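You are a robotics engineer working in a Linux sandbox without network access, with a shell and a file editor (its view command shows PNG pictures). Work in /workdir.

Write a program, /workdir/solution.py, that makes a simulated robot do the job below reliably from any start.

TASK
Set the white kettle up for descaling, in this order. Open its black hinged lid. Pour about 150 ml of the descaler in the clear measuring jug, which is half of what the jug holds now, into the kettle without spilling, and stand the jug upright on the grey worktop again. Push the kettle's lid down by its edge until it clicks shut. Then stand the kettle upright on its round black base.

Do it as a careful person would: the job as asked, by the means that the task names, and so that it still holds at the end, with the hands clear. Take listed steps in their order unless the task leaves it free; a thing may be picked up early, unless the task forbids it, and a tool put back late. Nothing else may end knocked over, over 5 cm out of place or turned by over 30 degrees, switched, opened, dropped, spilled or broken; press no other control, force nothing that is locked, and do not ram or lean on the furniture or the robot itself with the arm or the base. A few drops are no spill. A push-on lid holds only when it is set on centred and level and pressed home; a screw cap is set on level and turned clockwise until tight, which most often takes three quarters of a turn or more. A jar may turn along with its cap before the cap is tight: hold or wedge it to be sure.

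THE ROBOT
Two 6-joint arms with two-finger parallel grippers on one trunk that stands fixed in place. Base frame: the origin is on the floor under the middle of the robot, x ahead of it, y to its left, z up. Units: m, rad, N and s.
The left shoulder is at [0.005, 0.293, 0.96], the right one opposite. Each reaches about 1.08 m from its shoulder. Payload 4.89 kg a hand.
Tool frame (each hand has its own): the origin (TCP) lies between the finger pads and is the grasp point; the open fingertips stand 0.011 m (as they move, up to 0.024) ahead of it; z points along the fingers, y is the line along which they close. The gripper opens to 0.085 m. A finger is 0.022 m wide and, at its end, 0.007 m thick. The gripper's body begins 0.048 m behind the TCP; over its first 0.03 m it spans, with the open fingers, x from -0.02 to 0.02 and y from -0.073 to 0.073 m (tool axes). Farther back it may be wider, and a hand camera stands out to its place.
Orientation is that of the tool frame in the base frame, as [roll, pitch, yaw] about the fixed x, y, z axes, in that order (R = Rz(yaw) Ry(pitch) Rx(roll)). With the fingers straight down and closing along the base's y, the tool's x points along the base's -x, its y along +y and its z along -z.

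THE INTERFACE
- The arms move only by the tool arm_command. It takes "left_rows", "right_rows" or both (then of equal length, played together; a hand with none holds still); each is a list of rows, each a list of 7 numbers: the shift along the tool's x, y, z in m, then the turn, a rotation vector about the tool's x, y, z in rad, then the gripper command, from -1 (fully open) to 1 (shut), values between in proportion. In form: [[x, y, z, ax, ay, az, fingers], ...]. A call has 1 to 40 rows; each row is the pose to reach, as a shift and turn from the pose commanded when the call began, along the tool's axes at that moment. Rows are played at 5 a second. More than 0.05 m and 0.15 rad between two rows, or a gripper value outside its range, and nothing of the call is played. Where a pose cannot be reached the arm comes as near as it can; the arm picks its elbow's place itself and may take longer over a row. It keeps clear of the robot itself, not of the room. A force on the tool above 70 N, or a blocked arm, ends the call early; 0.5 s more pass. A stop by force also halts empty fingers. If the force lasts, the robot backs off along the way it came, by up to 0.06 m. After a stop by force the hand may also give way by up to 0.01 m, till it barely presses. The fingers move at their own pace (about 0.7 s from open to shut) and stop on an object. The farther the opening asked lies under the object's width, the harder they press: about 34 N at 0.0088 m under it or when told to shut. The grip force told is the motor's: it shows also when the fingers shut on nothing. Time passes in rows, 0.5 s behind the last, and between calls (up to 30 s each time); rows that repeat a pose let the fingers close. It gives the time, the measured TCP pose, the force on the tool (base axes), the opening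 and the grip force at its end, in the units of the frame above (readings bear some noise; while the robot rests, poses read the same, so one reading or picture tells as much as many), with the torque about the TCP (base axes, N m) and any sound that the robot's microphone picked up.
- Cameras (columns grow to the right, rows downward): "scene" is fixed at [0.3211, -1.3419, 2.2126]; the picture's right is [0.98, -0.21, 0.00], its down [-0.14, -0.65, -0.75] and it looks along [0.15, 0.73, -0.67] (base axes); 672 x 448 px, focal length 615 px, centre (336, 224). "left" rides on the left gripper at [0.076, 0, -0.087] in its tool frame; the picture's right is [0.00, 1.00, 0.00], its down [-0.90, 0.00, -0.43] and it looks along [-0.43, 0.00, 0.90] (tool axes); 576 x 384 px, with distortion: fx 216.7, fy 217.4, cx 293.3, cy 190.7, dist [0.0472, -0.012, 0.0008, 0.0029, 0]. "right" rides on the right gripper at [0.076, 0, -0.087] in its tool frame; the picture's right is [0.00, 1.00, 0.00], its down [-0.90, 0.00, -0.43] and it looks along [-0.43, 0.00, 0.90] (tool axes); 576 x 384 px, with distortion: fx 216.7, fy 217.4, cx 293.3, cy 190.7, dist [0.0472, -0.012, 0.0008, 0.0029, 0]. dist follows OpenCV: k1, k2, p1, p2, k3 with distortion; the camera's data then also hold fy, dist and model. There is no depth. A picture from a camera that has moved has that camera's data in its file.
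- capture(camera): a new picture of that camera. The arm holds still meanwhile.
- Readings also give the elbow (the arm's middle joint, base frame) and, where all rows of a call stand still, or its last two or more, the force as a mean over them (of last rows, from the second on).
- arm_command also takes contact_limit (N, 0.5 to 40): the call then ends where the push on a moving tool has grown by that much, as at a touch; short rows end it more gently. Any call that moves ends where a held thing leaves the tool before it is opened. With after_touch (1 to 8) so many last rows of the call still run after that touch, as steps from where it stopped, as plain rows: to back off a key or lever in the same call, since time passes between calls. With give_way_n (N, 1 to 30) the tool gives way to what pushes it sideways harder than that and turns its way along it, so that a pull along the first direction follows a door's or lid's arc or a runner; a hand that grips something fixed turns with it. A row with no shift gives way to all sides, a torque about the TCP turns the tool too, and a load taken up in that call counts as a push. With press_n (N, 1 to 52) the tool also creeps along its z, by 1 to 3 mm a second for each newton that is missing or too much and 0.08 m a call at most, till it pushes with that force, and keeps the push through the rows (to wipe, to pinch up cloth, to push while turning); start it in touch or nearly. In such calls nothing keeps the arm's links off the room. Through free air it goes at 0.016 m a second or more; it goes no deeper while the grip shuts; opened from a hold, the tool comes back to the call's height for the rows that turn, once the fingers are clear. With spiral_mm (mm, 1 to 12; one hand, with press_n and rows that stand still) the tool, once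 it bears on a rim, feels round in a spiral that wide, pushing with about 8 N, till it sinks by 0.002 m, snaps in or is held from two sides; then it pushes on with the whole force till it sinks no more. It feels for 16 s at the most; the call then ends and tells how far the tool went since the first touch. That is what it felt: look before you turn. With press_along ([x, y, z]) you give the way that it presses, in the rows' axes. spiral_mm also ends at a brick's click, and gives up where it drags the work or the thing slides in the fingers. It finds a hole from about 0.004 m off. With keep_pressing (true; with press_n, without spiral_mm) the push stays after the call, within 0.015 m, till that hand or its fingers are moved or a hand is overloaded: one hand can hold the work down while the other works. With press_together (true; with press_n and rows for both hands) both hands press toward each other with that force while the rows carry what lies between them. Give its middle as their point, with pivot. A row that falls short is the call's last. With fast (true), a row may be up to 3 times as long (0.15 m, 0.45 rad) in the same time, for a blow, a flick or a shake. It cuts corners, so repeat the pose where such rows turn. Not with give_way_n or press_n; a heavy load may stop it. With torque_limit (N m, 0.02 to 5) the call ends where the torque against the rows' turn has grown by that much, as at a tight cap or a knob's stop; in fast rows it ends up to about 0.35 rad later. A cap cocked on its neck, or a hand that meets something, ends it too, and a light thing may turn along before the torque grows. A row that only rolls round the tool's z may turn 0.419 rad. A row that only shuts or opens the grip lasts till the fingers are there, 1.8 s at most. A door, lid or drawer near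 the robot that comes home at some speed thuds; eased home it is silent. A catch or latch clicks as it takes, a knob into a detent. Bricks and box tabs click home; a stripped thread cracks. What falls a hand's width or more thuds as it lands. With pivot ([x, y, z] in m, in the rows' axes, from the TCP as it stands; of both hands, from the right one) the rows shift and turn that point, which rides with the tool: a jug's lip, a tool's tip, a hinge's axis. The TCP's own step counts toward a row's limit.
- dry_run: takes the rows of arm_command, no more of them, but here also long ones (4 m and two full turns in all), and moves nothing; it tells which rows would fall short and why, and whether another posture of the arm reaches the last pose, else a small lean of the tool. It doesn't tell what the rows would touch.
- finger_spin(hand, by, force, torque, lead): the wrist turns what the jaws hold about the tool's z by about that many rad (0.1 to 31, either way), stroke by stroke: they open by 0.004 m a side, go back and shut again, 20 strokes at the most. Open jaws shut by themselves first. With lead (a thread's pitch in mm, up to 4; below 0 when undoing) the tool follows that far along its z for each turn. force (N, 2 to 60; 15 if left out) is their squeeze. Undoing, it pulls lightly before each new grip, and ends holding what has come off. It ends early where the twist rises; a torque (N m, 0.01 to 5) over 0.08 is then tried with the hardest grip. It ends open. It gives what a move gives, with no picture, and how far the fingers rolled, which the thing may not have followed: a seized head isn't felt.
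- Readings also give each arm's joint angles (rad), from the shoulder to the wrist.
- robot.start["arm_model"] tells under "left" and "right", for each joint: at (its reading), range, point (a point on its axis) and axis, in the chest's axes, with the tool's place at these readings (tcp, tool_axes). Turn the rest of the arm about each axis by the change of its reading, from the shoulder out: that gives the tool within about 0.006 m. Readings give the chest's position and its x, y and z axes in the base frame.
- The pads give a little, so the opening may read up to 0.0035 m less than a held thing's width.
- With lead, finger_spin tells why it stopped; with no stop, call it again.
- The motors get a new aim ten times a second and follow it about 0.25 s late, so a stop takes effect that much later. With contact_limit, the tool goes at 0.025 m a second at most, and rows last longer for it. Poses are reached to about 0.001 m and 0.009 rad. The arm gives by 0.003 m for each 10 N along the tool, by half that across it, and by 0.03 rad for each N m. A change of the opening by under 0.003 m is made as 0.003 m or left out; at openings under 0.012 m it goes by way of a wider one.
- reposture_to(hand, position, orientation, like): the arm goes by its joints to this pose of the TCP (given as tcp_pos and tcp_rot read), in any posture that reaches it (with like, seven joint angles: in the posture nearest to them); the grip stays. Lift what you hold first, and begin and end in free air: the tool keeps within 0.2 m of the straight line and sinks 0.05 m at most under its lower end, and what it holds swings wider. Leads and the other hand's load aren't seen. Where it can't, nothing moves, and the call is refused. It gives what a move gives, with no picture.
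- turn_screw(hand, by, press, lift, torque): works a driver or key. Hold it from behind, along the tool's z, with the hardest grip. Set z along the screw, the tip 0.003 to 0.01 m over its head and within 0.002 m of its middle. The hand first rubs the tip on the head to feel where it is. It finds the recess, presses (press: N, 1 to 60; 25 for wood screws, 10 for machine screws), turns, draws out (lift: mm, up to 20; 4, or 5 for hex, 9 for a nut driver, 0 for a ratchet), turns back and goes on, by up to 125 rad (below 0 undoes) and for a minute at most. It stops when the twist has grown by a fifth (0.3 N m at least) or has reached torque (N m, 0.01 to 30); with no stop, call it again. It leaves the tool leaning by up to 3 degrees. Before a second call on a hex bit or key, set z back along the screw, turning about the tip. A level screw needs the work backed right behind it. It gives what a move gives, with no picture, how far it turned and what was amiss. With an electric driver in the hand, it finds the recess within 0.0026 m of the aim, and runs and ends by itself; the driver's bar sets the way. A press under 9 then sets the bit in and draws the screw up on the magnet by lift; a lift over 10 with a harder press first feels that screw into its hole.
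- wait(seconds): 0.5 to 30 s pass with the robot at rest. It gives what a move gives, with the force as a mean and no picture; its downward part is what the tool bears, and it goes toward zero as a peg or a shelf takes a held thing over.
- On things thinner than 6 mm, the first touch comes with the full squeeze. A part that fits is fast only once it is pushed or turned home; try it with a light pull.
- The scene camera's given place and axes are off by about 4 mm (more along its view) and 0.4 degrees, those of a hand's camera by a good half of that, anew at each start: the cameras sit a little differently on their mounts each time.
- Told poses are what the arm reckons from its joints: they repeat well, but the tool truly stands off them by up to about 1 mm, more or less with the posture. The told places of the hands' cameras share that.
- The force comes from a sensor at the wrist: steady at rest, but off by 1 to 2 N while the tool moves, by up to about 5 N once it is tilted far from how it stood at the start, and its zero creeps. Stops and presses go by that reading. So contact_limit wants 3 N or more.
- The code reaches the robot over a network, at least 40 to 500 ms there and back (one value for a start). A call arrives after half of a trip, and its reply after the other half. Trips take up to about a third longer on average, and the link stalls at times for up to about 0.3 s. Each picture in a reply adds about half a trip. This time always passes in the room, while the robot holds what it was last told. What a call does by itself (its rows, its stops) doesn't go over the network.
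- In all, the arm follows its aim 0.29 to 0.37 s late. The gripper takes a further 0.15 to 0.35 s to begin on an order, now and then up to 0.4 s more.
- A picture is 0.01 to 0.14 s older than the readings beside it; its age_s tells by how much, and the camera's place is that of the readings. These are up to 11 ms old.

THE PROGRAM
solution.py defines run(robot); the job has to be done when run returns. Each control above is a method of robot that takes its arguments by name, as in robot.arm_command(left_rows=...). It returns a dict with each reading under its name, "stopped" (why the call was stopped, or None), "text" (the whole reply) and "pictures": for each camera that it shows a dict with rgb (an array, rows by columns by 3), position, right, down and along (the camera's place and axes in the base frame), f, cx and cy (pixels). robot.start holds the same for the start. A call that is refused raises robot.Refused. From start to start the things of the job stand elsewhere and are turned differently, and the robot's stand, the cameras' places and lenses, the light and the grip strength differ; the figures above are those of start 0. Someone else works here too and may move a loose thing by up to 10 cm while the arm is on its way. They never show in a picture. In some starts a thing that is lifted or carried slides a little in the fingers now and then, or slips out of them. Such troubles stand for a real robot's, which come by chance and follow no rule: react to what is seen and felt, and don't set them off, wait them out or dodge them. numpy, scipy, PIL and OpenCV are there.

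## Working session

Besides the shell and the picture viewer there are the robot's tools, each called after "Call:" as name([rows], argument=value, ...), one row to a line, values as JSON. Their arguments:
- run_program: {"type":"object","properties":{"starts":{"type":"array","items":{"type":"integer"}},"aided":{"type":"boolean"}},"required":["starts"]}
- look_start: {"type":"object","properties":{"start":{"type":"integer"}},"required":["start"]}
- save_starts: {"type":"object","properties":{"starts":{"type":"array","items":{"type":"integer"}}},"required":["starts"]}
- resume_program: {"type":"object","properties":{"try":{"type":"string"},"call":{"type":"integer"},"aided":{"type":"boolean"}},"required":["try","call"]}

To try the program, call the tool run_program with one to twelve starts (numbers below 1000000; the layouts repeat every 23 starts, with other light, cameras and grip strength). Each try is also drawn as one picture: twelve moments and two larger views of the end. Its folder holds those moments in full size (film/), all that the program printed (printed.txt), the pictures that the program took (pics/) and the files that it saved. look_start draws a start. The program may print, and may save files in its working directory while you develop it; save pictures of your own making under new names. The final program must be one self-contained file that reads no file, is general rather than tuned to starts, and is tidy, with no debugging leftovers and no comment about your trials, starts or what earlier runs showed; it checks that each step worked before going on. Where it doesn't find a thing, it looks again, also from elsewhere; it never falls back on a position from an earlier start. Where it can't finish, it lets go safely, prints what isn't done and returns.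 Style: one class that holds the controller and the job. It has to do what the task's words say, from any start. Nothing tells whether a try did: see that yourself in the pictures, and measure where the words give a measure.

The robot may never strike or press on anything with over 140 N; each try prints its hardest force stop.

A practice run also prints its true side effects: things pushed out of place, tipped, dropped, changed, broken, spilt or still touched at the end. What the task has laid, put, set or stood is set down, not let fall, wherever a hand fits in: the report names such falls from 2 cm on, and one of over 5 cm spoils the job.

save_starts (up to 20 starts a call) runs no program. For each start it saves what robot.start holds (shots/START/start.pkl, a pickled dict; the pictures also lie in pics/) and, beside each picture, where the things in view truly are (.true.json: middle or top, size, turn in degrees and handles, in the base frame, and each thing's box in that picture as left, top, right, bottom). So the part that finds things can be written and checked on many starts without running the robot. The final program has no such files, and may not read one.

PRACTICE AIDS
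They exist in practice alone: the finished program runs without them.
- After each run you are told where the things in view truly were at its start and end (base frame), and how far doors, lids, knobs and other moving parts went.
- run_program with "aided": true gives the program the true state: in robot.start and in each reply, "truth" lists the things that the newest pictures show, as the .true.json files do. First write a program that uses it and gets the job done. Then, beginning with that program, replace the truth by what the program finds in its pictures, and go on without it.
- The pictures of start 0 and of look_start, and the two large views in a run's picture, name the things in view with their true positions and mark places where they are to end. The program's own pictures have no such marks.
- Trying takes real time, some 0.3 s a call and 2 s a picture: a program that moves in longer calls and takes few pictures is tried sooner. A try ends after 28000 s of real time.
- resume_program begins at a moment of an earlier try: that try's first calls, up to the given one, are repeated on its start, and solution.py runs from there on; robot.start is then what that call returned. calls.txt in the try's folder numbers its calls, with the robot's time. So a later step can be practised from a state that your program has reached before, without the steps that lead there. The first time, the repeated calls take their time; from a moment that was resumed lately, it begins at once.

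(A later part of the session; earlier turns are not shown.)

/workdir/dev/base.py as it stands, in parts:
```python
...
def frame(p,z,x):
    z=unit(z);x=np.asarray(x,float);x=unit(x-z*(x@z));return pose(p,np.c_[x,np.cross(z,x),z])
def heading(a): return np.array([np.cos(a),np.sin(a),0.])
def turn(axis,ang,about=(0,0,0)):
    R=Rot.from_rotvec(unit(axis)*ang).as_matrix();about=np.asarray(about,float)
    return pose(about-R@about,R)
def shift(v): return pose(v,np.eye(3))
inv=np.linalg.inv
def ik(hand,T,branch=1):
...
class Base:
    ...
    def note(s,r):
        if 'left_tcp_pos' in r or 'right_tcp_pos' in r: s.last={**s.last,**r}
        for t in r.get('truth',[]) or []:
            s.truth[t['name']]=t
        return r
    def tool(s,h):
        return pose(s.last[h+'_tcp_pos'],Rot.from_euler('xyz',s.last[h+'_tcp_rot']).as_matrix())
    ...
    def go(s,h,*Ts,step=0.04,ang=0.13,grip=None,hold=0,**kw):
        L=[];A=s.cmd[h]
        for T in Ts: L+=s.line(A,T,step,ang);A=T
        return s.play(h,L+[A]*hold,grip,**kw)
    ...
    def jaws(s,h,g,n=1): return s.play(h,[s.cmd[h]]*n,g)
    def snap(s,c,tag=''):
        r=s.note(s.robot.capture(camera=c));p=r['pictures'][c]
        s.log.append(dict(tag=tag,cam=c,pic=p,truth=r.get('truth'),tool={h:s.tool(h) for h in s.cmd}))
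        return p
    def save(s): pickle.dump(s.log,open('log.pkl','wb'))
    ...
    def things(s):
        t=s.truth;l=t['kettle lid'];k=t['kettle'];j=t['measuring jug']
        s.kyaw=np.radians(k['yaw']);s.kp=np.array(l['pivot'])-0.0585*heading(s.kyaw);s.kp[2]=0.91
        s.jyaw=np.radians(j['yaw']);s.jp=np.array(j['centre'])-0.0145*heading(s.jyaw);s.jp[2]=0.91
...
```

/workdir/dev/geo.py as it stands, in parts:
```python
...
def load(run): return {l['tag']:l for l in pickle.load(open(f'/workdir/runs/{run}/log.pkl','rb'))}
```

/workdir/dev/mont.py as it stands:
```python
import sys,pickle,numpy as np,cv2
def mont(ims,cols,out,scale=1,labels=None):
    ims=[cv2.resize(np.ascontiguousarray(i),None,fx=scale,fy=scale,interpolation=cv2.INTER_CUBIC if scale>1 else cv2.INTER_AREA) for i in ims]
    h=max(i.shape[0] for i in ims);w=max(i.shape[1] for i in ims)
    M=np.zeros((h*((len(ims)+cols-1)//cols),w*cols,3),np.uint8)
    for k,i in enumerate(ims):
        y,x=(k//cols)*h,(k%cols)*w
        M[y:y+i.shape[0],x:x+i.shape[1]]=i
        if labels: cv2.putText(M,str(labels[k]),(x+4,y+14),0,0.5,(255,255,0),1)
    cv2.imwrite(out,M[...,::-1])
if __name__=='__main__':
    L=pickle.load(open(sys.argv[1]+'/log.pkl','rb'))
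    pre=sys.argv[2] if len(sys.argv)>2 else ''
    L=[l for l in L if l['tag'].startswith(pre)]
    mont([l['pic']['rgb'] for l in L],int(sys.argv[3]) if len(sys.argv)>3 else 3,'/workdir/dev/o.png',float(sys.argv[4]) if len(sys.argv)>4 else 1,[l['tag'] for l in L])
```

View /workdir/dev/o.png

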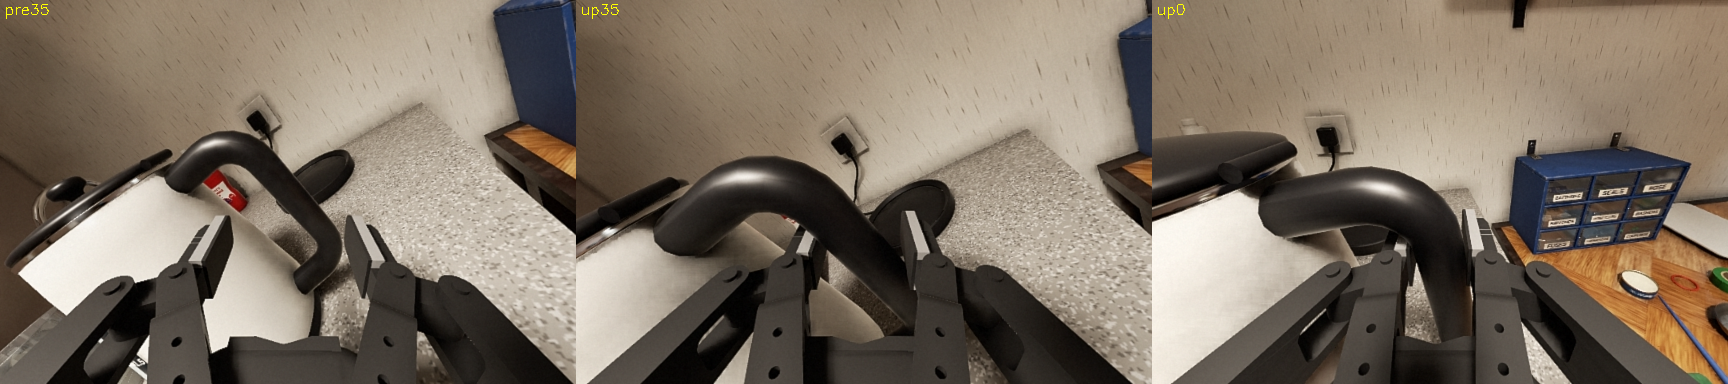

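```bash
cd /workdir; cat > dev/e8.py <<'E'
def gv(gap): return float(np.clip(1-2*gap/0.0853,-1,1))
def run(robot):
    s=Base(robot);s.things();H='left'
    def st(tag):
        r=s.last;j=s.truth['measuring jug'];T=s.tool(H)
        rel=(inv(T)@np.r_[j['handles'][0],1])[:3]
        print(tag,r['time'],'rel',np.round(rel*1000).astype(int).tolist(),'tilt',j['tilt'],r[H+'_finger_gap'],r[H+'_gripper_force'],r[H+'_contact_force'][2])
    s.go('right',shift([-0.05,-0.2,0.05])@s.cmd['right'])
    for k in range(3):
        g=heading(s.jyaw);side=np.cross(Z,g);old=s.jp.copy()
        C=[frame(s.jp+0.080*g+0.122*Z,-Z,side*e) for e in(1,-1)]
        G=min(C,key=lambda T:abs(ik(H,T)[6]))
        s.go(H,shift([0,0,0.15])@G,grip=gv(0.07));s.go(H,shift([0,0,0.06])@G);s.things()
        if np.linalg.norm(s.jp-old)<0.003: break
        print('moved',old,s.jp)
    s.snap(H,'pre')
    s.go(H,G,step=0.015,contact_limit=5);w0=robot.wait(seconds=1)[H+'_mean force'][2]
    s.jaws(H,1);st('grip')
    s.go(H,shift([0,0,0.02])@G,step=0.01);st('up');print('weight',w0-robot.wait(seconds=1)[H+'_mean force'][2])
    for dz in(0.06,0.12,0.2):
        s.go(H,shift([0,0,dz])@G,step=0.02);st('up%g'%dz)
    s.snap(H,'up')
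    for v in([0.1,0,0.2],[0.1,0.15,0.2],[0,0,0.25],[0.1,0.1,0.15],[0,0,0.05]):
        s.go(H,shift(v)@G,step=0.02);st('mv')
    s.go(H,shift([0,0,-0.005])@G,step=0.01,contact_limit=4);st('down')
    s.jaws(H,gv(0.07));s.go(H,shift([0,0,0.1])@G)
    s.save()
E
cat dev/base.py dev/e8.py > solution.py
cat > dev/last.sh <<'E'
#!/bin/bash
# print the printed.txt of the last N runs
for d in $(ls -d /workdir/runs/* | sort -V | tail -$1); do echo "== $d"; cat $d/printed.txt | cut -c1-${2:-200}; done
E
chmod +x dev/last.sh
```

```text
(no output)
```

Call:
run_program(starts=[1,2,3,4,5,6], aided=true)

```text
start 1: the program ran to its end; ended at 38 s after 21 calls; force stops 0; side effects: none; picture: runs/012_start1/film.png
truly, at the start (base frame, m): kettle lid middle [0.431, -0.151, 1.109], turned to -0.0 degrees (shut 0.0, open 82.0); measuring jug middle [0.41, 0.133, 0.982], turned -71.0 degrees; kettle middle [0.457, -0.162, 1.008], turned -22.0 degrees; sink unit worktop top [0.649, -0.075, 0.91], turned -90.0 degrees; kettle base top [0.734, -0.204, 0.927], turned -100.0 degrees; kettle switch middle [0.444, -0.26, 0.932], turned to -0.0 degrees (shut 0.0, open 14.0)
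truly, at the end (base frame, m): kettle lid middle [0.431, -0.151, 1.109], turned to -0.0 degrees (shut 0.0, open 82.0); measuring jug middle [0.413, 0.127, 0.982], turned -71.0 degrees; kettle middle [0.457, -0.162, 1.008], turned -22.0 degrees; sink unit worktop top [0.649, -0.075, 0.91], turned -90.0 degrees; kettle base top [0.734, -0.204, 0.927], turned -100.0 degrees; crumpled cloth middle [0.723, 0.121, 0.942], turned -150.0 degrees; kettle switch middle [0.444, -0.26, 0.932], turned to -0.0 degrees (shut 0.0, open 14.0); top sink unit drawer middle [0.586, -0.095, 0.779], slid to 0.0 (shut 0.0, open 0.475); kettle base cord middle [0.826, -0.068, 0.975]
truly, parts that move: kettle lid turns from 0 (shut) to 82 (open) degrees: -0 at the start, -0 to -0 on the way, -0 at the end; kettle switch turns from 0 (shut) to 14 (open) degrees: -0 at the start, -0 to -0 on the way, -0 at the end; top sink unit drawer slides from 0 (shut) to 475 (open) mm: 0 at the start, 0 to 0 on the way, 0 at the end; tap spout turns from 0 (shut) to 60 (open) degrees: 0 at the start, 0 to 0 on the way, 0 at the end
grip 11.9 rel [0, -17, 44] tilt 1 0.0493 21.7 3.3
up 13.3 rel [0, -19, 45] tilt 1 0.0487 20.2 -5.1
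weight 5.640000000000001
up0.06 16.2 rel [0, -19, 44] tilt 2 0.0484 20.3 -5.4
up0.12 17.8 rel [0, -19, 44] tilt 2 0.0484 20.7 -5.6
up0.2 19.4 rel [0, -19, 44] tilt 2 0.0484 20.3 -5.3
mv 21.3 rel [1, -19, 44] tilt 2 0.0484 20.8 -4.5
mv 23.7 rel [0, -19, 44] tilt 2 0.0484 20.3 -4.6
mv 26.5 rel [0, -19, 44] tilt 2 0.0484 20.3 -5.1
mv 29.0 rel [0, -20, 44] tilt 2 0.0484 20.7 -4.4
mv 31.6 rel [0, -19, 44] tilt 2 0.0484 20.6 -5.1
STOP stopped in row 6 (left hand): the force on the tool changed by as much as was asked; the commanded pose now lies on the row's line, as far along as the tool got
down 34.4 rel [-1, -19, 45] tilt 2 0.0484 20.4 -4.2

start 2: the program ran to its end; ended at 39 s after 21 calls; force stops 0; side effects: none; picture: runs/012_start2/film.png
truly, at the start (base frame, m): kettle lid middle [0.414, -0.156, 1.109], turned to -0.0 degrees (shut 0.0, open 82.0); measuring jug middle [0.524, 0.18, 0.982], turned -113.0 degrees; kettle middle [0.412, -0.128, 1.008], turned 95.0 degrees; sink unit worktop top [0.649, -0.025, 0.91], turned -90.0 degrees; kettle base top [0.798, -0.191, 0.927], turned -100.0 degrees; kettle switch middle [0.506, -0.096, 0.932], turned to -0.0 degrees (shut 0.0, open 14.0)
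truly, at the end (base frame, m): kettle lid middle [0.414, -0.156, 1.109], turned to -0.0 degrees (shut 0.0, open 82.0); measuring jug middle [0.521, 0.17, 0.982], turned -108.0 degrees; kettle middle [0.412, -0.128, 1.008], turned 95.0 degrees; sink unit worktop top [0.649, -0.025, 0.91], turned -90.0 degrees; kettle base top [0.798, -0.191, 0.927], turned -100.0 degrees; kettle switch middle [0.506, -0.096, 0.932], turned to -0.0 degrees (shut 0.0, open 14.0); crumpled cloth middle [0.723, 0.171, 0.942], turned -150.0 degrees; top sink unit drawer middle [0.586, -0.045, 0.779], slid to 0.0 (shut 0.0, open 0.475); kettle base cord middle [0.851, -0.025, 0.964]; washing-up liquid middle [0.891, 0.215, 1.022], turned -80.0 degrees
truly, parts that move: kettle lid turns from 0 (shut) to 82 (open) degrees: -0 at the start, -0 to -0 on the way, -0 at the end; kettle switch turns from 0 (shut) to 14 (open) degrees: -0 at the start, -0 to -0 on the way, -0 at the end; top sink unit drawer slides from 0 (shut) to 475 (open) mm: 0 at the start, 0 to 0 on the way, 0 at the end; second sink unit drawer slides from 0 (shut) to 475 (open) mm: 0 at the start, 0 to 0 on the way, 0 at the end; tap spout turns from 0 (shut) to 60 (open) degrees: 0 at the start, 0 to 0 on the way, 0 at the end; tap lever turns from 0 (shut) to 40 (open) degrees: -0 at the start, -0 to -0 on the way, -0 at the end
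grip 12.8 rel [-1, -19, 44] tilt 0 0.0492 39.5 2.7
up 14.2 rel [-1, -19, 44] tilt 1 0.0492 39.6 -5.0
weight 5.21
up0.06 17.3 rel [-1, -19, 43] tilt 0 0.0492 39.6 -5.3
up0.12 18.9 rel [-1, -20, 44] tilt 4 0.0483 38.0 -5.0
up0.2 20.5 rel [-1, -20, 44] tilt 4 0.0483 37.4 -5.3
mv 22.8 rel [-3, -21, 46] tilt 5 0.0483 37.8 -4.4
mv 25.2 rel [-4, -21, 46] tilt 5 0.0483 37.6 -4.8
mv 27.9 rel [-7, -21, 47] tilt 5 0.048 36.3 -4.9
mv 30.5 rel [-8, -21, 48] tilt 5 0.048 35.5 -4.2
mv 33.1 rel [-7, -21, 48] tilt 5 0.048 35.8 -4.6
STOP stopped in row 5 (left hand): the force on the tool changed by as much as was asked; the commanded pose now lies on the row's line, as far along as the tool got
down 35.7 rel [-7, -21, 48] tilt 4 0.048 36.0 -4.5

start 3: the program ran to its end; ended at 36 s after 21 calls; force stops 0; side effects: none; picture: runs/012_start3/film.png
truly, at the start (base frame, m): kettle lid middle [0.545, -0.124, 1.109], turned to -0.0 degrees (shut 0.0, open 82.0); measuring jug middle [0.517, 0.132, 0.982], turned -90.0 degrees; kettle middle [0.537, -0.151, 1.008], turned -106.0 degrees; sink unit worktop top [0.699, -0.075, 0.91], turned -90.0 degrees; kettle base top [0.896, -0.208, 0.927], turned -93.0 degrees; kettle switch middle [0.437, -0.148, 0.932], turned to -0.0 degrees (shut 0.0, open 14.0)
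truly, at the end (base frame, m): kettle lid middle [0.545, -0.124, 1.109], turned to -0.0 degrees (shut 0.0, open 82.0); measuring jug middle [0.517, 0.127, 0.982], turned -90.0 degrees; kettle middle [0.537, -0.151, 1.008], turned -106.0 degrees; sink unit worktop top [0.699, -0.075, 0.91], turned -90.0 degrees; kettle base top [0.896, -0.208, 0.927], turned -93.0 degrees; kettle switch middle [0.437, -0.148, 0.932], turned to -0.0 degrees (shut 0.0, open 14.0); crumpled cloth middle [0.773, 0.121, 0.942], turned -150.0 degrees; top sink unit drawer middle [0.636, -0.095, 0.779], slid to 0.0 (shut 0.0, open 0.475); kettle base cord middle [0.915, -0.052, 0.96]
truly, parts that move: kettle lid turns from 0 (shut) to 82 (open) degrees: -0 at the start, -0 to -0 on the way, -0 at the end; kettle switch turns from 0 (shut) to 14 (open) degrees: -0 at the start, -0 to -0 on the way, -0 at the end; top sink unit drawer slides from 0 (shut) to 475 (open) mm: 0 at the start, 0 to 0 on the way, 0 at the end; second sink unit drawer slides from 0 (shut) to 475 (open) mm: 0 at the start, 0 to 0 on the way, 0 at the end
grip 11.8 rel [0, -18, 43] tilt 1 0.0493 25.3 0.8
up 13.1 rel [0, -19, 44] tilt 1 0.0486 24.5 -4.0
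weight 4.67
up0.06 15.9 rel [0, -19, 43] tilt 1 0.0486 24.7 -4.3
up0.12 17.4 rel [0, -19, 44] tilt 2 0.0486 24.0 -5.1
up0.2 18.9 rel [0, -20, 44] tilt 2 0.0486 24.3 -4.8
mv 20.6 rel [0, -19, 43] tilt 2 0.0486 24.8 -4.2
mv 22.9 rel [0, -19, 43] tilt 2 0.0486 23.9 -4.2
mv 25.6 rel [-1, -19, 43] tilt 2 0.0486 24.3 -4.2
mv 28.1 rel [-1, -19, 44] tilt 2 0.0486 24.9 -4.0
mv 30.5 rel [-1, -19, 44] tilt 2 0.0486 24.4 -4.1
STOP stopped in row 6 (left hand): the force on the tool changed by as much as was asked; the commanded pose now lies on the row's line, as far along as the tool got
down 33.3 rel [-1, -19, 44] tilt 1 0.0486 23.8 -4.0

start 4: the program ran to its end; ended at 41 s after 21 calls; force stops 0; side effects: none; picture: runs/012_start4/film.png
truly, at the start (base frame, m): kettle lid middle [0.476, -0.07, 1.109], turned to -0.0 degrees (shut 0.0, open 82.0); measuring jug middle [0.514, 0.159, 0.982], turned 3.0 degrees; kettle middle [0.504, -0.066, 1.008], turned 9.0 degrees; sink unit worktop top [0.649, 0.025, 0.91], turned -90.0 degrees; kettle base top [0.855, -0.024, 0.927], turned 134.0 degrees; kettle switch middle [0.542, -0.158, 0.932], turned to -0.0 degrees (shut 0.0, open 14.0)
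truly, at the end (base frame, m): kettle lid middle [0.476, -0.07, 1.109], turned to -0.0 degrees (shut 0.0, open 82.0); measuring jug middle [0.521, 0.159, 0.982], turned 3.0 degrees; kettle middle [0.504, -0.066, 1.008], turned 9.0 degrees; sink unit worktop top [0.649, 0.025, 0.91], turned -90.0 degrees; kettle base top [0.855, -0.024, 0.927], turned 134.0 degrees; crumpled cloth middle [0.723, 0.221, 0.942], turned -150.0 degrees; washing-up liquid middle [0.891, 0.265, 1.022], turned -80.0 degrees; kettle plug middle [0.949, 0.06, 1.08], turned -90.0 degrees; kettle switch middle [0.542, -0.158, 0.932], turned to -0.0 degrees (shut 0.0, open 14.0); top sink unit drawer middle [0.586, 0.005, 0.779], slid to 0.0 (shut 0.0, open 0.475); kettle base middle [0.855, -0.024, 0.921], turned -136.0 degrees; kettle base cord middle [0.93, -0.023, 0.963]
truly, parts that move: kettle lid turns from 0 (shut) to 82 (open) degrees: -0 at the start, -0 to -0 on the way, -0 at the end; kettle switch turns from 0 (shut) to 14 (open) degrees: -0 at the start, -0 to -0 on the way, -0 at the end; top sink unit drawer slides from 0 (shut) to 475 (open) mm: 0 at the start, 0 to 0 on the way, 0 at the end; second sink unit drawer slides from 0 (shut) to 475 (open) mm: 0 at the start, 0 to 0 on the way, 0 at the end; tap spout turns from 0 (shut) to 60 (open) degrees: 0 at the start, 0 to 0 on the way, 0 at the end; tap lever turns from 0 (shut) to 40 (open) degrees: -0 at the start, -0 to -0 on the way, -0 at the end
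grip 14.2 rel [0, 19, 43] tilt 0 0.0492 26.8 3.2
up 15.7 rel [0, 19, 43] tilt 1 0.0488 25.7 -4.9
weight 5.510000000000001
up0.06 18.9 rel [0, 19, 44] tilt 2 0.0488 25.3 -4.7
up0.12 20.5 rel [0, 19, 43] tilt 2 0.0488 25.5 -4.8
up0.2 22.2 rel [0, 19, 43] tilt 2 0.0485 25.7 -4.5
mv 24.3 rel [0, 20, 43] tilt 2 0.0485 25.5 -4.3
mv 26.8 rel [0, 19, 44] tilt 2 0.0485 25.8 -4.6
mv 29.6 rel [0, 19, 43] tilt 2 0.0485 25.5 -4.3
mv 32.3 rel [0, 19, 43] tilt 2 0.0485 25.9 -4.4
mv 35.0 rel [0, 19, 43] tilt 2 0.0485 25.2 -4.4
STOP stopped in row 6 (left hand): the force on the tool changed by as much as was asked; the commanded pose now lies on the row's line, as far along as the tool got
down 37.9 rel [0, 19, 44] tilt 2 0.0485 26.3 -4.1

start 5: the program ran to its end; ended at 38 s after 21 calls; force stops 0; side effects: none; picture: runs/012_start5/film.png
truly, at the start (base frame, m): kettle lid middle [0.508, -0.227, 1.109], turned to -0.0 degrees (shut 0.0, open 82.0); measuring jug middle [0.479, 0.065, 0.982], turned 110.0 degrees; kettle middle [0.48, -0.231, 1.008], turned -171.0 degrees; sink unit worktop top [0.649, -0.075, 0.91], turned -90.0 degrees; kettle base top [0.829, -0.128, 0.927], turned -62.0 degrees
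truly, at the end (base frame, m): kettle lid middle [0.508, -0.227, 1.109], turned to -0.0 degrees (shut 0.0, open 82.0); measuring jug middle [0.478, 0.067, 0.982], turned 109.0 degrees; kettle middle [0.48, -0.231, 1.008], turned -171.0 degrees; sink unit worktop top [0.649, -0.075, 0.91], turned -90.0 degrees; kettle base top [0.829, -0.128, 0.927], turned -62.0 degrees; kettle switch middle [0.441, -0.139, 0.932], turned to -0.0 degrees (shut 0.0, open 14.0); crumpled cloth middle [0.723, 0.121, 0.942], turned -150.0 degrees; top sink unit drawer middle [0.586, -0.095, 0.779], slid to 0.0 (shut 0.0, open 0.475); kettle base cord middle [0.834, -0.045, 0.978]
truly, parts that move: kettle lid turns from 0 (shut) to 82 (open) degrees: -0 at the start, -0 to -0 on the way, -0 at the end; kettle switch turns from 0 (shut) to 14 (open) degrees: -0 at the start, -0 to -0 on the way, -0 at the end; top sink unit drawer slides from 0 (shut) to 475 (open) mm: 0 at the start, 0 to 0 on the way, 0 at the end; tap spout turns from 0 (shut) to 60 (open) degrees: 0 at the start, 0 to 0 on the way, 0 at the end; tap lever turns from 0 (shut) to 40 (open) degrees: -0 at the start, -0 to -0 on the way, -0 at the end
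grip 12.5 rel [0, 18, 44] tilt 1 0.0493 43.4 3.7
up 13.8 rel [-1, 17, 44] tilt 1 0.0493 44.1 -4.5
weight 5.08
up0.06 16.8 rel [0, 17, 44] tilt 1 0.0493 43.1 -3.8
up0.12 18.4 rel [-1, 16, 44] tilt 1 0.0493 43.5 -4.8
up0.2 20.0 rel [-1, 17, 44] tilt 1 0.0493 43.2 -5.2
mv 22.1 rel [0, 17, 43] tilt 1 0.0493 43.1 -4.1
mv 24.5 rel [0, 17, 44] tilt 1 0.0493 43.1 -3.8
mv 27.2 rel [0, 17, 43] tilt 1 0.0493 42.9 -3.9
mv 29.8 rel [0, 17, 44] tilt 1 0.0493 43.0 -3.8
mv 32.4 rel [-1, 17, 44] tilt 1 0.0493 43.3 -4.2
STOP stopped in row 6 (left hand): the force on the tool changed by as much as was asked; the commanded pose now lies on the row's line, as far along as the tool got
down 35.4 rel [0, 17, 44] tilt 1 0.0493 43.2 -1.8

start 6: the program ran to its end; ended at 44 s after 21 calls; force stops 0; side effects: none; picture: runs/012_start6/film.png
truly, at the start (base frame, m): kettle lid middle [0.551, -0.11, 1.109], turned to -0.0 degrees (shut 0.0, open 82.0); measuring jug middle [0.447, 0.142, 0.982], turned -75.0 degrees; kettle middle [0.579, -0.108, 1.008], turned 5.0 degrees; sink unit worktop top [0.649, -0.075, 0.91], turned -90.0 degrees; kettle base top [0.838, -0.242, 0.927], turned -104.0 degrees
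truly, at the end (base frame, m): kettle lid middle [0.551, -0.11, 1.109], turned to -0.0 degrees (shut 0.0, open 82.0); measuring jug middle [0.448, 0.132, 0.982], turned -78.0 degrees; kettle middle [0.579, -0.108, 1.008], turned 5.0 degrees; sink unit worktop top [0.649, -0.075, 0.91], turned -90.0 degrees; kettle base top [0.838, -0.242, 0.927], turned -104.0 degrees; crumpled cloth middle [0.723, 0.121, 0.942], turned -150.0 degrees; kettle switch middle [0.612, -0.202, 0.932], turned to -0.0 degrees (shut 0.0, open 14.0); top sink unit drawer middle [0.586, -0.095, 0.779], slid to 0.0 (shut 0.0, open 0.475)
truly, parts that move: kettle lid turns from 0 (shut) to 82 (open) degrees: -0 at the start, -0 to -0 on the way, -0 at the end; kettle switch turns from 0 (shut) to 14 (open) degrees: -0 at the start, -0 to -0 on the way, -0 at the end; top sink unit drawer slides from 0 (shut) to 475 (open) mm: 0 at the start, 0 to 0 on the way, 0 at the end; tap spout turns from 0 (shut) to 60 (open) degrees: 0 at the start, 0 to 0 on the way, 0 at the end
grip 14.1 rel [0, -18, 44] tilt 1 0.0493 41.6 3.2
up 15.8 rel [0, -18, 44] tilt 1 0.0493 41.2 -4.8
weight 5.17
up0.06 19.3 rel [0, -17, 44] tilt 1 0.0493 40.9 -5.0
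up0.12 21.2 rel [1, -18, 44] tilt 1 0.0493 41.0 -4.7
up0.2 23.1 rel [0, -17, 44] tilt 1 0.0493 41.3 -4.4
mv 26.0 rel [0, -19, 45] tilt 3 0.0483 39.0 -4.3
mv 28.6 rel [0, -19, 44] tilt 3 0.0483 38.6 -4.2
mv 31.7 rel [0, -19, 45] tilt 3 0.0483 39.1 -4.6
mv 34.5 rel [1, -20, 49] tilt 5 0.0483 38.9 -4.4
mv 37.4 rel [2, -20, 48] tilt 5 0.0483 38.9 -4.0
STOP stopped in row 5 (left hand): the force on the tool changed by as much as was asked; the commanded pose now lies on the row's line, as far along as the tool got
down 40.0 rel [5, -20, 51] tilt 4 0.0479 37.4 -4.2
```

```bash
cd /workdir; cat > dev/e9.py <<'E'
def gv(gap): return float(np.clip(1-2*gap/0.0853,-1,1))
def run(robot):
    s=Base(robot);s.things();H='left';prev=[None];out=[]
    def st(tag):
        r=s.last;j=s.truth['measuring jug'];T=s.tool(H)
        rel=(inv(T)@np.r_[j['handles'][0],1])[:3]*1000
        if prev[0] is None or np.linalg.norm(rel-prev[0])>1.8:
            out.append('%s@%.0f %s %d/%.1f'%(tag,r['time'],np.round(rel).astype(int).tolist(),j['tilt'],r[H+'_finger_gap']*1000));prev[0]=rel
    W=[]
    def wt(sec=1.5):
        r=s.note(robot.wait(seconds=sec));W.append('%.0f:%.2f'%(r['time'],r[H+'_mean force'][2]))
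    s.go('right',shift([-0.05,-0.2,0.05])@s.cmd['right'])
    for k in range(3):
        g=heading(s.jyaw);side=np.cross(Z,g);old=s.jp.copy()
        C=[frame(s.jp+0.080*g+0.119*Z,-Z,side*e) for e in(1,-1)]
        G=min(C,key=lambda T:abs(ik(H,T)[6]))
        s.go(H,shift([0,0,0.15])@G,grip=gv(0.07));s.go(H,shift([0,0,0.06])@G);s.things()
        if np.linalg.norm(s.jp-old)<0.003: break
        print('moved',old,s.jp)
    s.snap(H,'pre');wt()
    s.go(H,G,step=0.015,contact_limit=5);wt()
    s.jaws(H,1);st('grip')
    U=shift([0,0,0.06])@G
    s.go(H,U,step=0.01);st('up');wt();s.snap(H,'up')
    for k in range(5): wt(4);st('hold')
    for k in range(12):
        s.go(H,shift([0.1,0,0.1])@U if k%2==0 else U,step=0.02);st('mv')
        if k%2: wt()
    s.snap(H,'late')
    V=shift([0,0,0.2])@U;s.go(H,V);st('hi');wt()
    s.go(H,turn(side,-np.radians(100),V[:3,3])@V,hold=15);s.go(H,V);wt();s.go(H,U,step=0.02);wt();st('end');s.snap(H,'empty')
    s.go(H,shift([0,0,-0.005])@G,step=0.01,contact_limit=4)
    s.jaws(H,gv(0.07));s.go(H,U);wt()
    print(s.last['left_gripper_force'],'; '.join(out));print(' '.join(W))
    s.save()
E
cat dev/base.py dev/e9.py > solution.py
```

```text
(no output)
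```

Call:
run_program(starts=[1,2,3,6,7,9], aided=true)

```text
start 1: the program ran to its end; ended at 114 s after 47 calls; force stops 0; side effects: spilled 293 ml or g; something was spilt; picture: runs/013_start1/film.png
truly, at the start (base frame, m): kettle lid middle [0.431, -0.151, 1.109], turned to -0.0 degrees (shut 0.0, open 82.0); measuring jug middle [0.41, 0.133, 0.982], turned -71.0 degrees; kettle middle [0.457, -0.162, 1.008], turned -22.0 degrees; sink unit worktop top [0.649, -0.075, 0.91], turned -90.0 degrees; kettle base top [0.734, -0.204, 0.927], turned -100.0 degrees; kettle switch middle [0.444, -0.26, 0.932], turned to -0.0 degrees (shut 0.0, open 14.0)
truly, at the end (base frame, m): kettle lid middle [0.431, -0.151, 1.109], turned to -0.0 degrees (shut 0.0, open 82.0); measuring jug middle [0.412, 0.129, 0.982], turned -70.0 degrees; kettle middle [0.457, -0.162, 1.008], turned -22.0 degrees; sink unit worktop top [0.649, -0.075, 0.91], turned -90.0 degrees; kettle base top [0.734, -0.204, 0.927], turned -100.0 degrees; crumpled cloth middle [0.723, 0.121, 0.942], turned -150.0 degrees; kettle switch middle [0.444, -0.26, 0.932], turned to -0.0 degrees (shut 0.0, open 14.0); top sink unit drawer middle [0.586, -0.095, 0.779], slid to 0.0 (shut 0.0, open 0.475); kettle base cord middle [0.826, -0.068, 0.975]; kettle base middle [0.734, -0.204, 0.921], turned -10.0 degrees
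truly, parts that move: kettle lid turns from 0 (shut) to 82 (open) degrees: -0 at the start, -0 to -0 on the way, -0 at the end; kettle switch turns from 0 (shut) to 14 (open) degrees: -0 at the start, -0 to -0 on the way, -0 at the end; top sink unit drawer slides from 0 (shut) to 475 (open) mm: 0 at the start, 0 to 0 on the way, 0 at the end
STOP stopped in row 7 (left hand): the force on the tool changed by as much as was asked; the commanded pose now lies on the row's line, as far along as the tool got
0.0 grip@15 [-1, -18, 39] 0/49.3; mv@45 [-1, -20, 40] 2/48.7
7:0.30 13:0.18 19:-5.00 24:-5.02 29:-5.06 33:-5.06 38:-5.08 43:-5.07 50:-4.02 56:-4.23 63:-4.63 70:-4.63 77:-4.48 84:-4.28 88:-4.94 100:-1.88 105:-1.59 114:-0.25

start 2: the program ran to its end; ended at 115 s after 47 calls; force stops 0; side effects: spilled 216 ml or g; something was spilt; picture: runs/013_start2/film.png
truly, at the start (base frame, m): kettle lid middle [0.414, -0.156, 1.109], turned to -0.0 degrees (shut 0.0, open 82.0); measuring jug middle [0.524, 0.18, 0.982], turned -113.0 degrees; kettle middle [0.412, -0.128, 1.008], turned 95.0 degrees; sink unit worktop top [0.649, -0.025, 0.91], turned -90.0 degrees; kettle base top [0.798, -0.191, 0.927], turned -100.0 degrees; kettle switch middle [0.506, -0.096, 0.932], turned to -0.0 degrees (shut 0.0, open 14.0)
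truly, at the end (base frame, m): kettle lid middle [0.414, -0.156, 1.109], turned to -0.0 degrees (shut 0.0, open 82.0); measuring jug middle [0.522, 0.175, 0.982], turned -108.0 degrees; kettle middle [0.412, -0.128, 1.008], turned 95.0 degrees; sink unit worktop top [0.649, -0.025, 0.91], turned -90.0 degrees; kettle base top [0.798, -0.191, 0.927], turned -100.0 degrees; kettle switch middle [0.506, -0.096, 0.932], turned to -0.0 degrees (shut 0.0, open 14.0); crumpled cloth middle [0.723, 0.171, 0.942], turned -150.0 degrees; top sink unit drawer middle [0.586, -0.045, 0.779], slid to 0.0 (shut 0.0, open 0.475); kettle base cord middle [0.851, -0.025, 0.964]; washing-up liquid middle [0.891, 0.215, 1.022], turned -80.0 degrees
truly, parts that move: kettle lid turns from 0 (shut) to 82 (open) degrees: -0 at the start, -0 to -0 on the way, -0 at the end; kettle switch turns from 0 (shut) to 14 (open) degrees: -0 at the start, -0 to -0 on the way, -0 at the end; top sink unit drawer slides from 0 (shut) to 475 (open) mm: 0 at the start, 0 to 0 on the way, 0 at the end; second sink unit drawer slides from 0 (shut) to 475 (open) mm: 0 at the start, 0 to 0 on the way, 0 at the end
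STOP stopped in row 6 (left hand): the force on the tool changed by as much as was asked; the commanded pose now lies on the row's line, as far along as the tool got
0.0 grip@16 [0, -19, 41] 1/49.2; mv@60 [-1, -21, 45] 4/48.3; mv@70 [-4, -21, 48] 4/48.3; mv@77 [-6, -20, 49] 4/48.0
8:0.56 14:0.02 20:-4.44 25:-4.42 30:-4.38 34:-4.38 39:-4.38 44:-4.39 51:-4.55 58:-4.44 65:-4.70 72:-4.41 79:-4.66 86:-4.47 90:-4.73 102:-1.97 107:-1.51 115:-0.41

start 3: the program ran to its end; ended at 106 s after 47 calls; force stops 0; side effects: spilled 241 ml or g; something was spilt; picture: runs/013_start3/film.png
truly, at the start (base frame, m): kettle lid middle [0.545, -0.124, 1.109], turned to -0.0 degrees (shut 0.0, open 82.0); measuring jug middle [0.517, 0.132, 0.982], turned -90.0 degrees; kettle middle [0.537, -0.151, 1.008], turned -106.0 degrees; sink unit worktop top [0.699, -0.075, 0.91], turned -90.0 degrees; kettle base top [0.896, -0.208, 0.927], turned -93.0 degrees; kettle switch middle [0.437, -0.148, 0.932], turned to -0.0 degrees (shut 0.0, open 14.0)
truly, at the end (base frame, m): kettle lid middle [0.545, -0.124, 1.109], turned to -0.0 degrees (shut 0.0, open 82.0); measuring jug middle [0.518, 0.188, 0.984], turned -93.0 degrees; kettle middle [0.537, -0.151, 1.008], turned -106.0 degrees; sink unit worktop top [0.699, -0.075, 0.91], turned -90.0 degrees; kettle base top [0.896, -0.208, 0.927], turned -93.0 degrees; crumpled cloth middle [0.773, 0.121, 0.942], turned -150.0 degrees; kettle switch middle [0.437, -0.148, 0.932], turned to -0.0 degrees (shut 0.0, open 14.0); top sink unit drawer middle [0.636, -0.095, 0.779], slid to 0.0 (shut 0.0, open 0.475); washing-up liquid middle [0.941, 0.165, 1.022], turned -80.0 degrees
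truly, parts that move: kettle lid turns from 0 (shut) to 82 (open) degrees: -0 at the start, -0 to -0 on the way, -0 at the end; kettle switch turns from 0 (shut) to 14 (open) degrees: -0 at the start, -0 to -0 on the way, -0 at the end; top sink unit drawer slides from 0 (shut) to 475 (open) mm: 0 at the start, 0 to 0 on the way, 0 at the end; second sink unit drawer slides from 0 (shut) to 475 (open) mm: 0 at the start, 0 to 0 on the way, 0 at the end
0.1 grip@14 [0, -19, 39] 0/49.3
7:0.33 12:0.26 18:-4.58 23:-4.58 28:-4.52 32:-4.51 37:-4.48 41:-4.48 48:-4.13 54:-4.27 61:-4.10 68:-4.02 74:-4.38 81:-4.07 85:-4.34 94:-0.72 99:-0.41 106:0.94

start 6: the program ran to its end; ended at 129 s after 47 calls; force stops 0; side effects: spilled 281 ml or g; something was spilt; picture: runs/013_start6/film.png
truly, at the start (base frame, m): kettle lid middle [0.551, -0.11, 1.109], turned to -0.0 degrees (shut 0.0, open 82.0); measuring jug middle [0.447, 0.142, 0.982], turned -75.0 degrees; kettle middle [0.579, -0.108, 1.008], turned 5.0 degrees; sink unit worktop top [0.649, -0.075, 0.91], turned -90.0 degrees; kettle base top [0.838, -0.242, 0.927], turned -104.0 degrees
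truly, at the end (base frame, m): kettle lid middle [0.551, -0.11, 1.109], turned to -0.0 degrees (shut 0.0, open 82.0); measuring jug middle [0.448, 0.139, 0.982], turned -78.0 degrees; kettle middle [0.579, -0.108, 1.008], turned 5.0 degrees; sink unit worktop top [0.649, -0.075, 0.91], turned -90.0 degrees; kettle base top [0.838, -0.242, 0.927], turned -104.0 degrees; crumpled cloth middle [0.723, 0.121, 0.942], turned -150.0 degrees; kettle switch middle [0.612, -0.202, 0.932], turned to -0.0 degrees (shut 0.0, open 14.0); top sink unit drawer middle [0.586, -0.095, 0.779], slid to 0.0 (shut 0.0, open 0.475); washing-up liquid middle [0.891, 0.165, 1.022], turned -80.0 degrees
truly, parts that move: kettle lid turns from 0 (shut) to 82 (open) degrees: -0 at the start, -0 to -0 on the way, -0 at the end; kettle switch turns from 0 (shut) to 14 (open) degrees: -0 at the start, -0 to -0 on the way, -0 at the end; top sink unit drawer slides from 0 (shut) to 475 (open) mm: 0 at the start, 0 to 0 on the way, 0 at the end; second sink unit drawer slides from 0 (shut) to 475 (open) mm: 0 at the start, 0 to 0 on the way, 0 at the end
STOP stopped in row 7 (left hand): the force on the tool changed by as much as was asked; the commanded pose now lies on the row's line, as far along as the tool got
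0.1 grip@17 [1, -18, 41] 1/49.7
9:0.51 15:0.73 22:-4.47 28:-4.49 33:-4.50 38:-4.53 42:-4.54 47:-4.53 55:-4.11 63:-4.15 71:-4.22 79:-4.01 87:-4.62 95:-4.32 100:-4.67 114:-1.43 119:-1.01 129:-0.40

start 7: the program ran to its end; ended at 131 s after 47 calls; force stops 0; side effects: spilled 221 ml or g; something was spilt; picture: runs/013_start7/film.png
truly, at the start (base frame, m): kettle lid middle [0.43, -0.189, 1.109], turned to -0.0 degrees (shut 0.0, open 82.0); measuring jug middle [0.45, 0.258, 0.982], turned 116.0 degrees; kettle middle [0.426, -0.161, 1.008], turned 99.0 degrees; sink unit worktop top [0.649, 0.025, 0.91], turned -90.0 degrees; kettle base top [0.856, -0.039, 0.927], turned 90.0 degrees; kettle switch middle [0.517, -0.122, 0.932], turned to -0.0 degrees (shut 0.0, open 14.0)
truly, at the end (base frame, m): kettle lid middle [0.43, -0.189, 1.109], turned to -0.0 degrees (shut 0.0, open 82.0); measuring jug middle [0.501, 0.153, 0.982], turned 117.0 degrees; kettle middle [0.426, -0.161, 1.008], turned 99.0 degrees; sink unit worktop top [0.649, 0.025, 0.91], turned -90.0 degrees; kettle base top [0.856, -0.039, 0.927], turned 90.0 degrees; crumpled cloth middle [0.723, 0.221, 0.942], turned -150.0 degrees; kettle switch middle [0.517, -0.122, 0.932], turned to -0.0 degrees (shut 0.0, open 14.0); top sink unit drawer middle [0.586, 0.005, 0.779], slid to 0.0 (shut 0.0, open 0.475); washing-up liquid middle [0.891, 0.265, 1.022], turned -80.0 degrees
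truly, parts that move: kettle lid turns from 0 (shut) to 82 (open) degrees: -0 at the start, -0 to -0 on the way, -0 at the end; kettle switch turns from 0 (shut) to 14 (open) degrees: -0 at the start, -0 to -0 on the way, -0 at the end; top sink unit drawer slides from 0 (shut) to 475 (open) mm: 0 at the start, 0 to 0 on the way, 0 at the end; tap spout turns from 0 (shut) to 60 (open) degrees: 0 at the start, 0 to 0 on the way, 0 at the end
0.0 grip@19 [1, 18, 41] 1/49.2; mv@97 [0, 21, 41] 4/48.8
10:-0.14 16:0.26 24:-4.59 30:-4.50 35:-4.51 40:-4.51 45:-4.46 50:-4.49 58:-4.12 66:-4.36 75:-4.03 83:-4.26 91:-4.12 99:-4.29 105:-4.54 114:-1.22 120:-1.32 131:0.98

start 9: the program ran to its end; ended at 112 s after 47 calls; force stops 0; side effects: spilled 254 ml or g; something was spilt; picture: runs/013_start9/film.png
truly, at the start (base frame, m): kettle lid middle [0.456, -0.076, 1.109], turned to -0.0 degrees (shut 0.0, open 82.0); measuring jug middle [0.535, 0.136, 0.982], turned -77.0 degrees; kettle middle [0.459, -0.103, 1.008], turned -83.0 degrees; sink unit worktop top [0.649, -0.025, 0.91], turned -90.0 degrees; kettle base top [0.848, -0.114, 0.927], turned -102.0 degrees; kettle switch middle [0.366, -0.139, 0.932], turned to -0.0 degrees (shut 0.0, open 14.0)
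truly, at the end (base frame, m): kettle lid middle [0.456, -0.076, 1.109], turned to -0.0 degrees (shut 0.0, open 82.0); measuring jug middle [0.538, 0.132, 0.982], turned -78.0 degrees; kettle middle [0.459, -0.103, 1.008], turned -83.0 degrees; sink unit worktop top [0.649, -0.025, 0.91], turned -90.0 degrees; kettle base top [0.848, -0.114, 0.927], turned -102.0 degrees; crumpled cloth middle [0.723, 0.171, 0.942], turned -150.0 degrees; kettle switch middle [0.366, -0.139, 0.932], turned to -0.0 degrees (shut 0.0, open 14.0); top sink unit drawer middle [0.586, -0.045, 0.779], slid to 0.0 (shut 0.0, open 0.475); kettle base cord middle [0.876, 0.028, 0.961]; washing-up liquid middle [0.891, 0.215, 1.022], turned -80.0 degrees; kettle base middle [0.848, -0.114, 0.921], turned -12.0 degrees; kettle plug middle [0.949, 0.01, 1.08], turned -90.0 degrees
truly, parts that move: kettle lid turns from 0 (shut) to 82 (open) degrees: -0 at the start, -0 to -0 on the way, -0 at the end; kettle switch turns from 0 (shut) to 14 (open) degrees: -0 at the start, -0 to -0 on the way, -0 at the end; top sink unit drawer slides from 0 (shut) to 475 (open) mm: 0 at the start, 0 to 0 on the way, 0 at the end; second sink unit drawer slides from 0 (shut) to 475 (open) mm: 0 at the start, 0 to 0 on the way, 0 at the end
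STOP stopped in row 7 (left hand): the force on the tool changed by as much as was asked; the commanded pose now lies on the row's line, as far along as the tool got
0.2 grip@15 [-2, -18, 41] 1/49.2; mv@54 [-2, -20, 40] 2/48.8; end@104 [-3, -20, 41] 3/48.8
8:1.04 13:0.24 19:-4.69 24:-4.67 29:-4.66 33:-4.66 38:-4.68 42:-4.71 49:-3.80 56:-3.96 63:-4.24 70:-4.03 76:-3.94 83:-3.67 87:-4.44 100:-1.38 104:-0.83 112:-0.21
```

```bash
cd /workdir; tail -6 runs/013_start7/calls.txt | tr '\n' ';'; python3 - <<'E'
import sys;sys.path.insert(0,'/workdir/dev')
from geo import *
ims=[];lab=[]
for r in ['013_start1','013_start3','013_start7']:
    L=load(r)
    for k in ['pre','up','empty']:
        ims.append(L[k]['pic']['rgb'][0:330,90:490]);lab.append(r+k)
        if k=='empty': print([t for t in L[k]['truth'] if t['name']=='measuring jug'],L[k]['tool']['left'][:3,3])
mont(ims,3,'/workdir/dev/o.png',1.2,lab)
E
```

```text
42 120.3 s wait;43 120.8 s capture;44 124.8 s arm_command;45 126.6 s arm_command;46 128.3 s arm_command;47 131.0 s wait;[{'name': 'measuring jug', 'centre': [0.412, 0.128, 1.039], 'size': [0.173, 0.12, 0.145], 'yaw': -70.0, 'tilt': 2, 'foot_top_z': [0.962, 1.115], 'handles': [[0.438, 0.053, 1.049]]}] [0.4308 0.0708 1.0891]
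[{'name': 'measuring jug', 'centre': [0.517, 0.18, 1.057], 'size': [0.173, 0.12, 0.145], 'yaw': -90.0, 'tilt': 10, 'foot_top_z': [0.969, 1.145], 'handles': [[0.517, 0.1, 1.05]]}] [0.5168 0.1103 1.0935]
[{'name': 'measuring jug', 'centre': [0.491, 0.174, 1.082], 'size': [0.173, 0.12, 0.145], 'yaw': 116.0, 'tilt': 20, 'foot_top_z': [0.983, 1.18], 'handles': [[0.457, 0.244, 1.061]]}] [0.4575 0.2422 1.1067]
```

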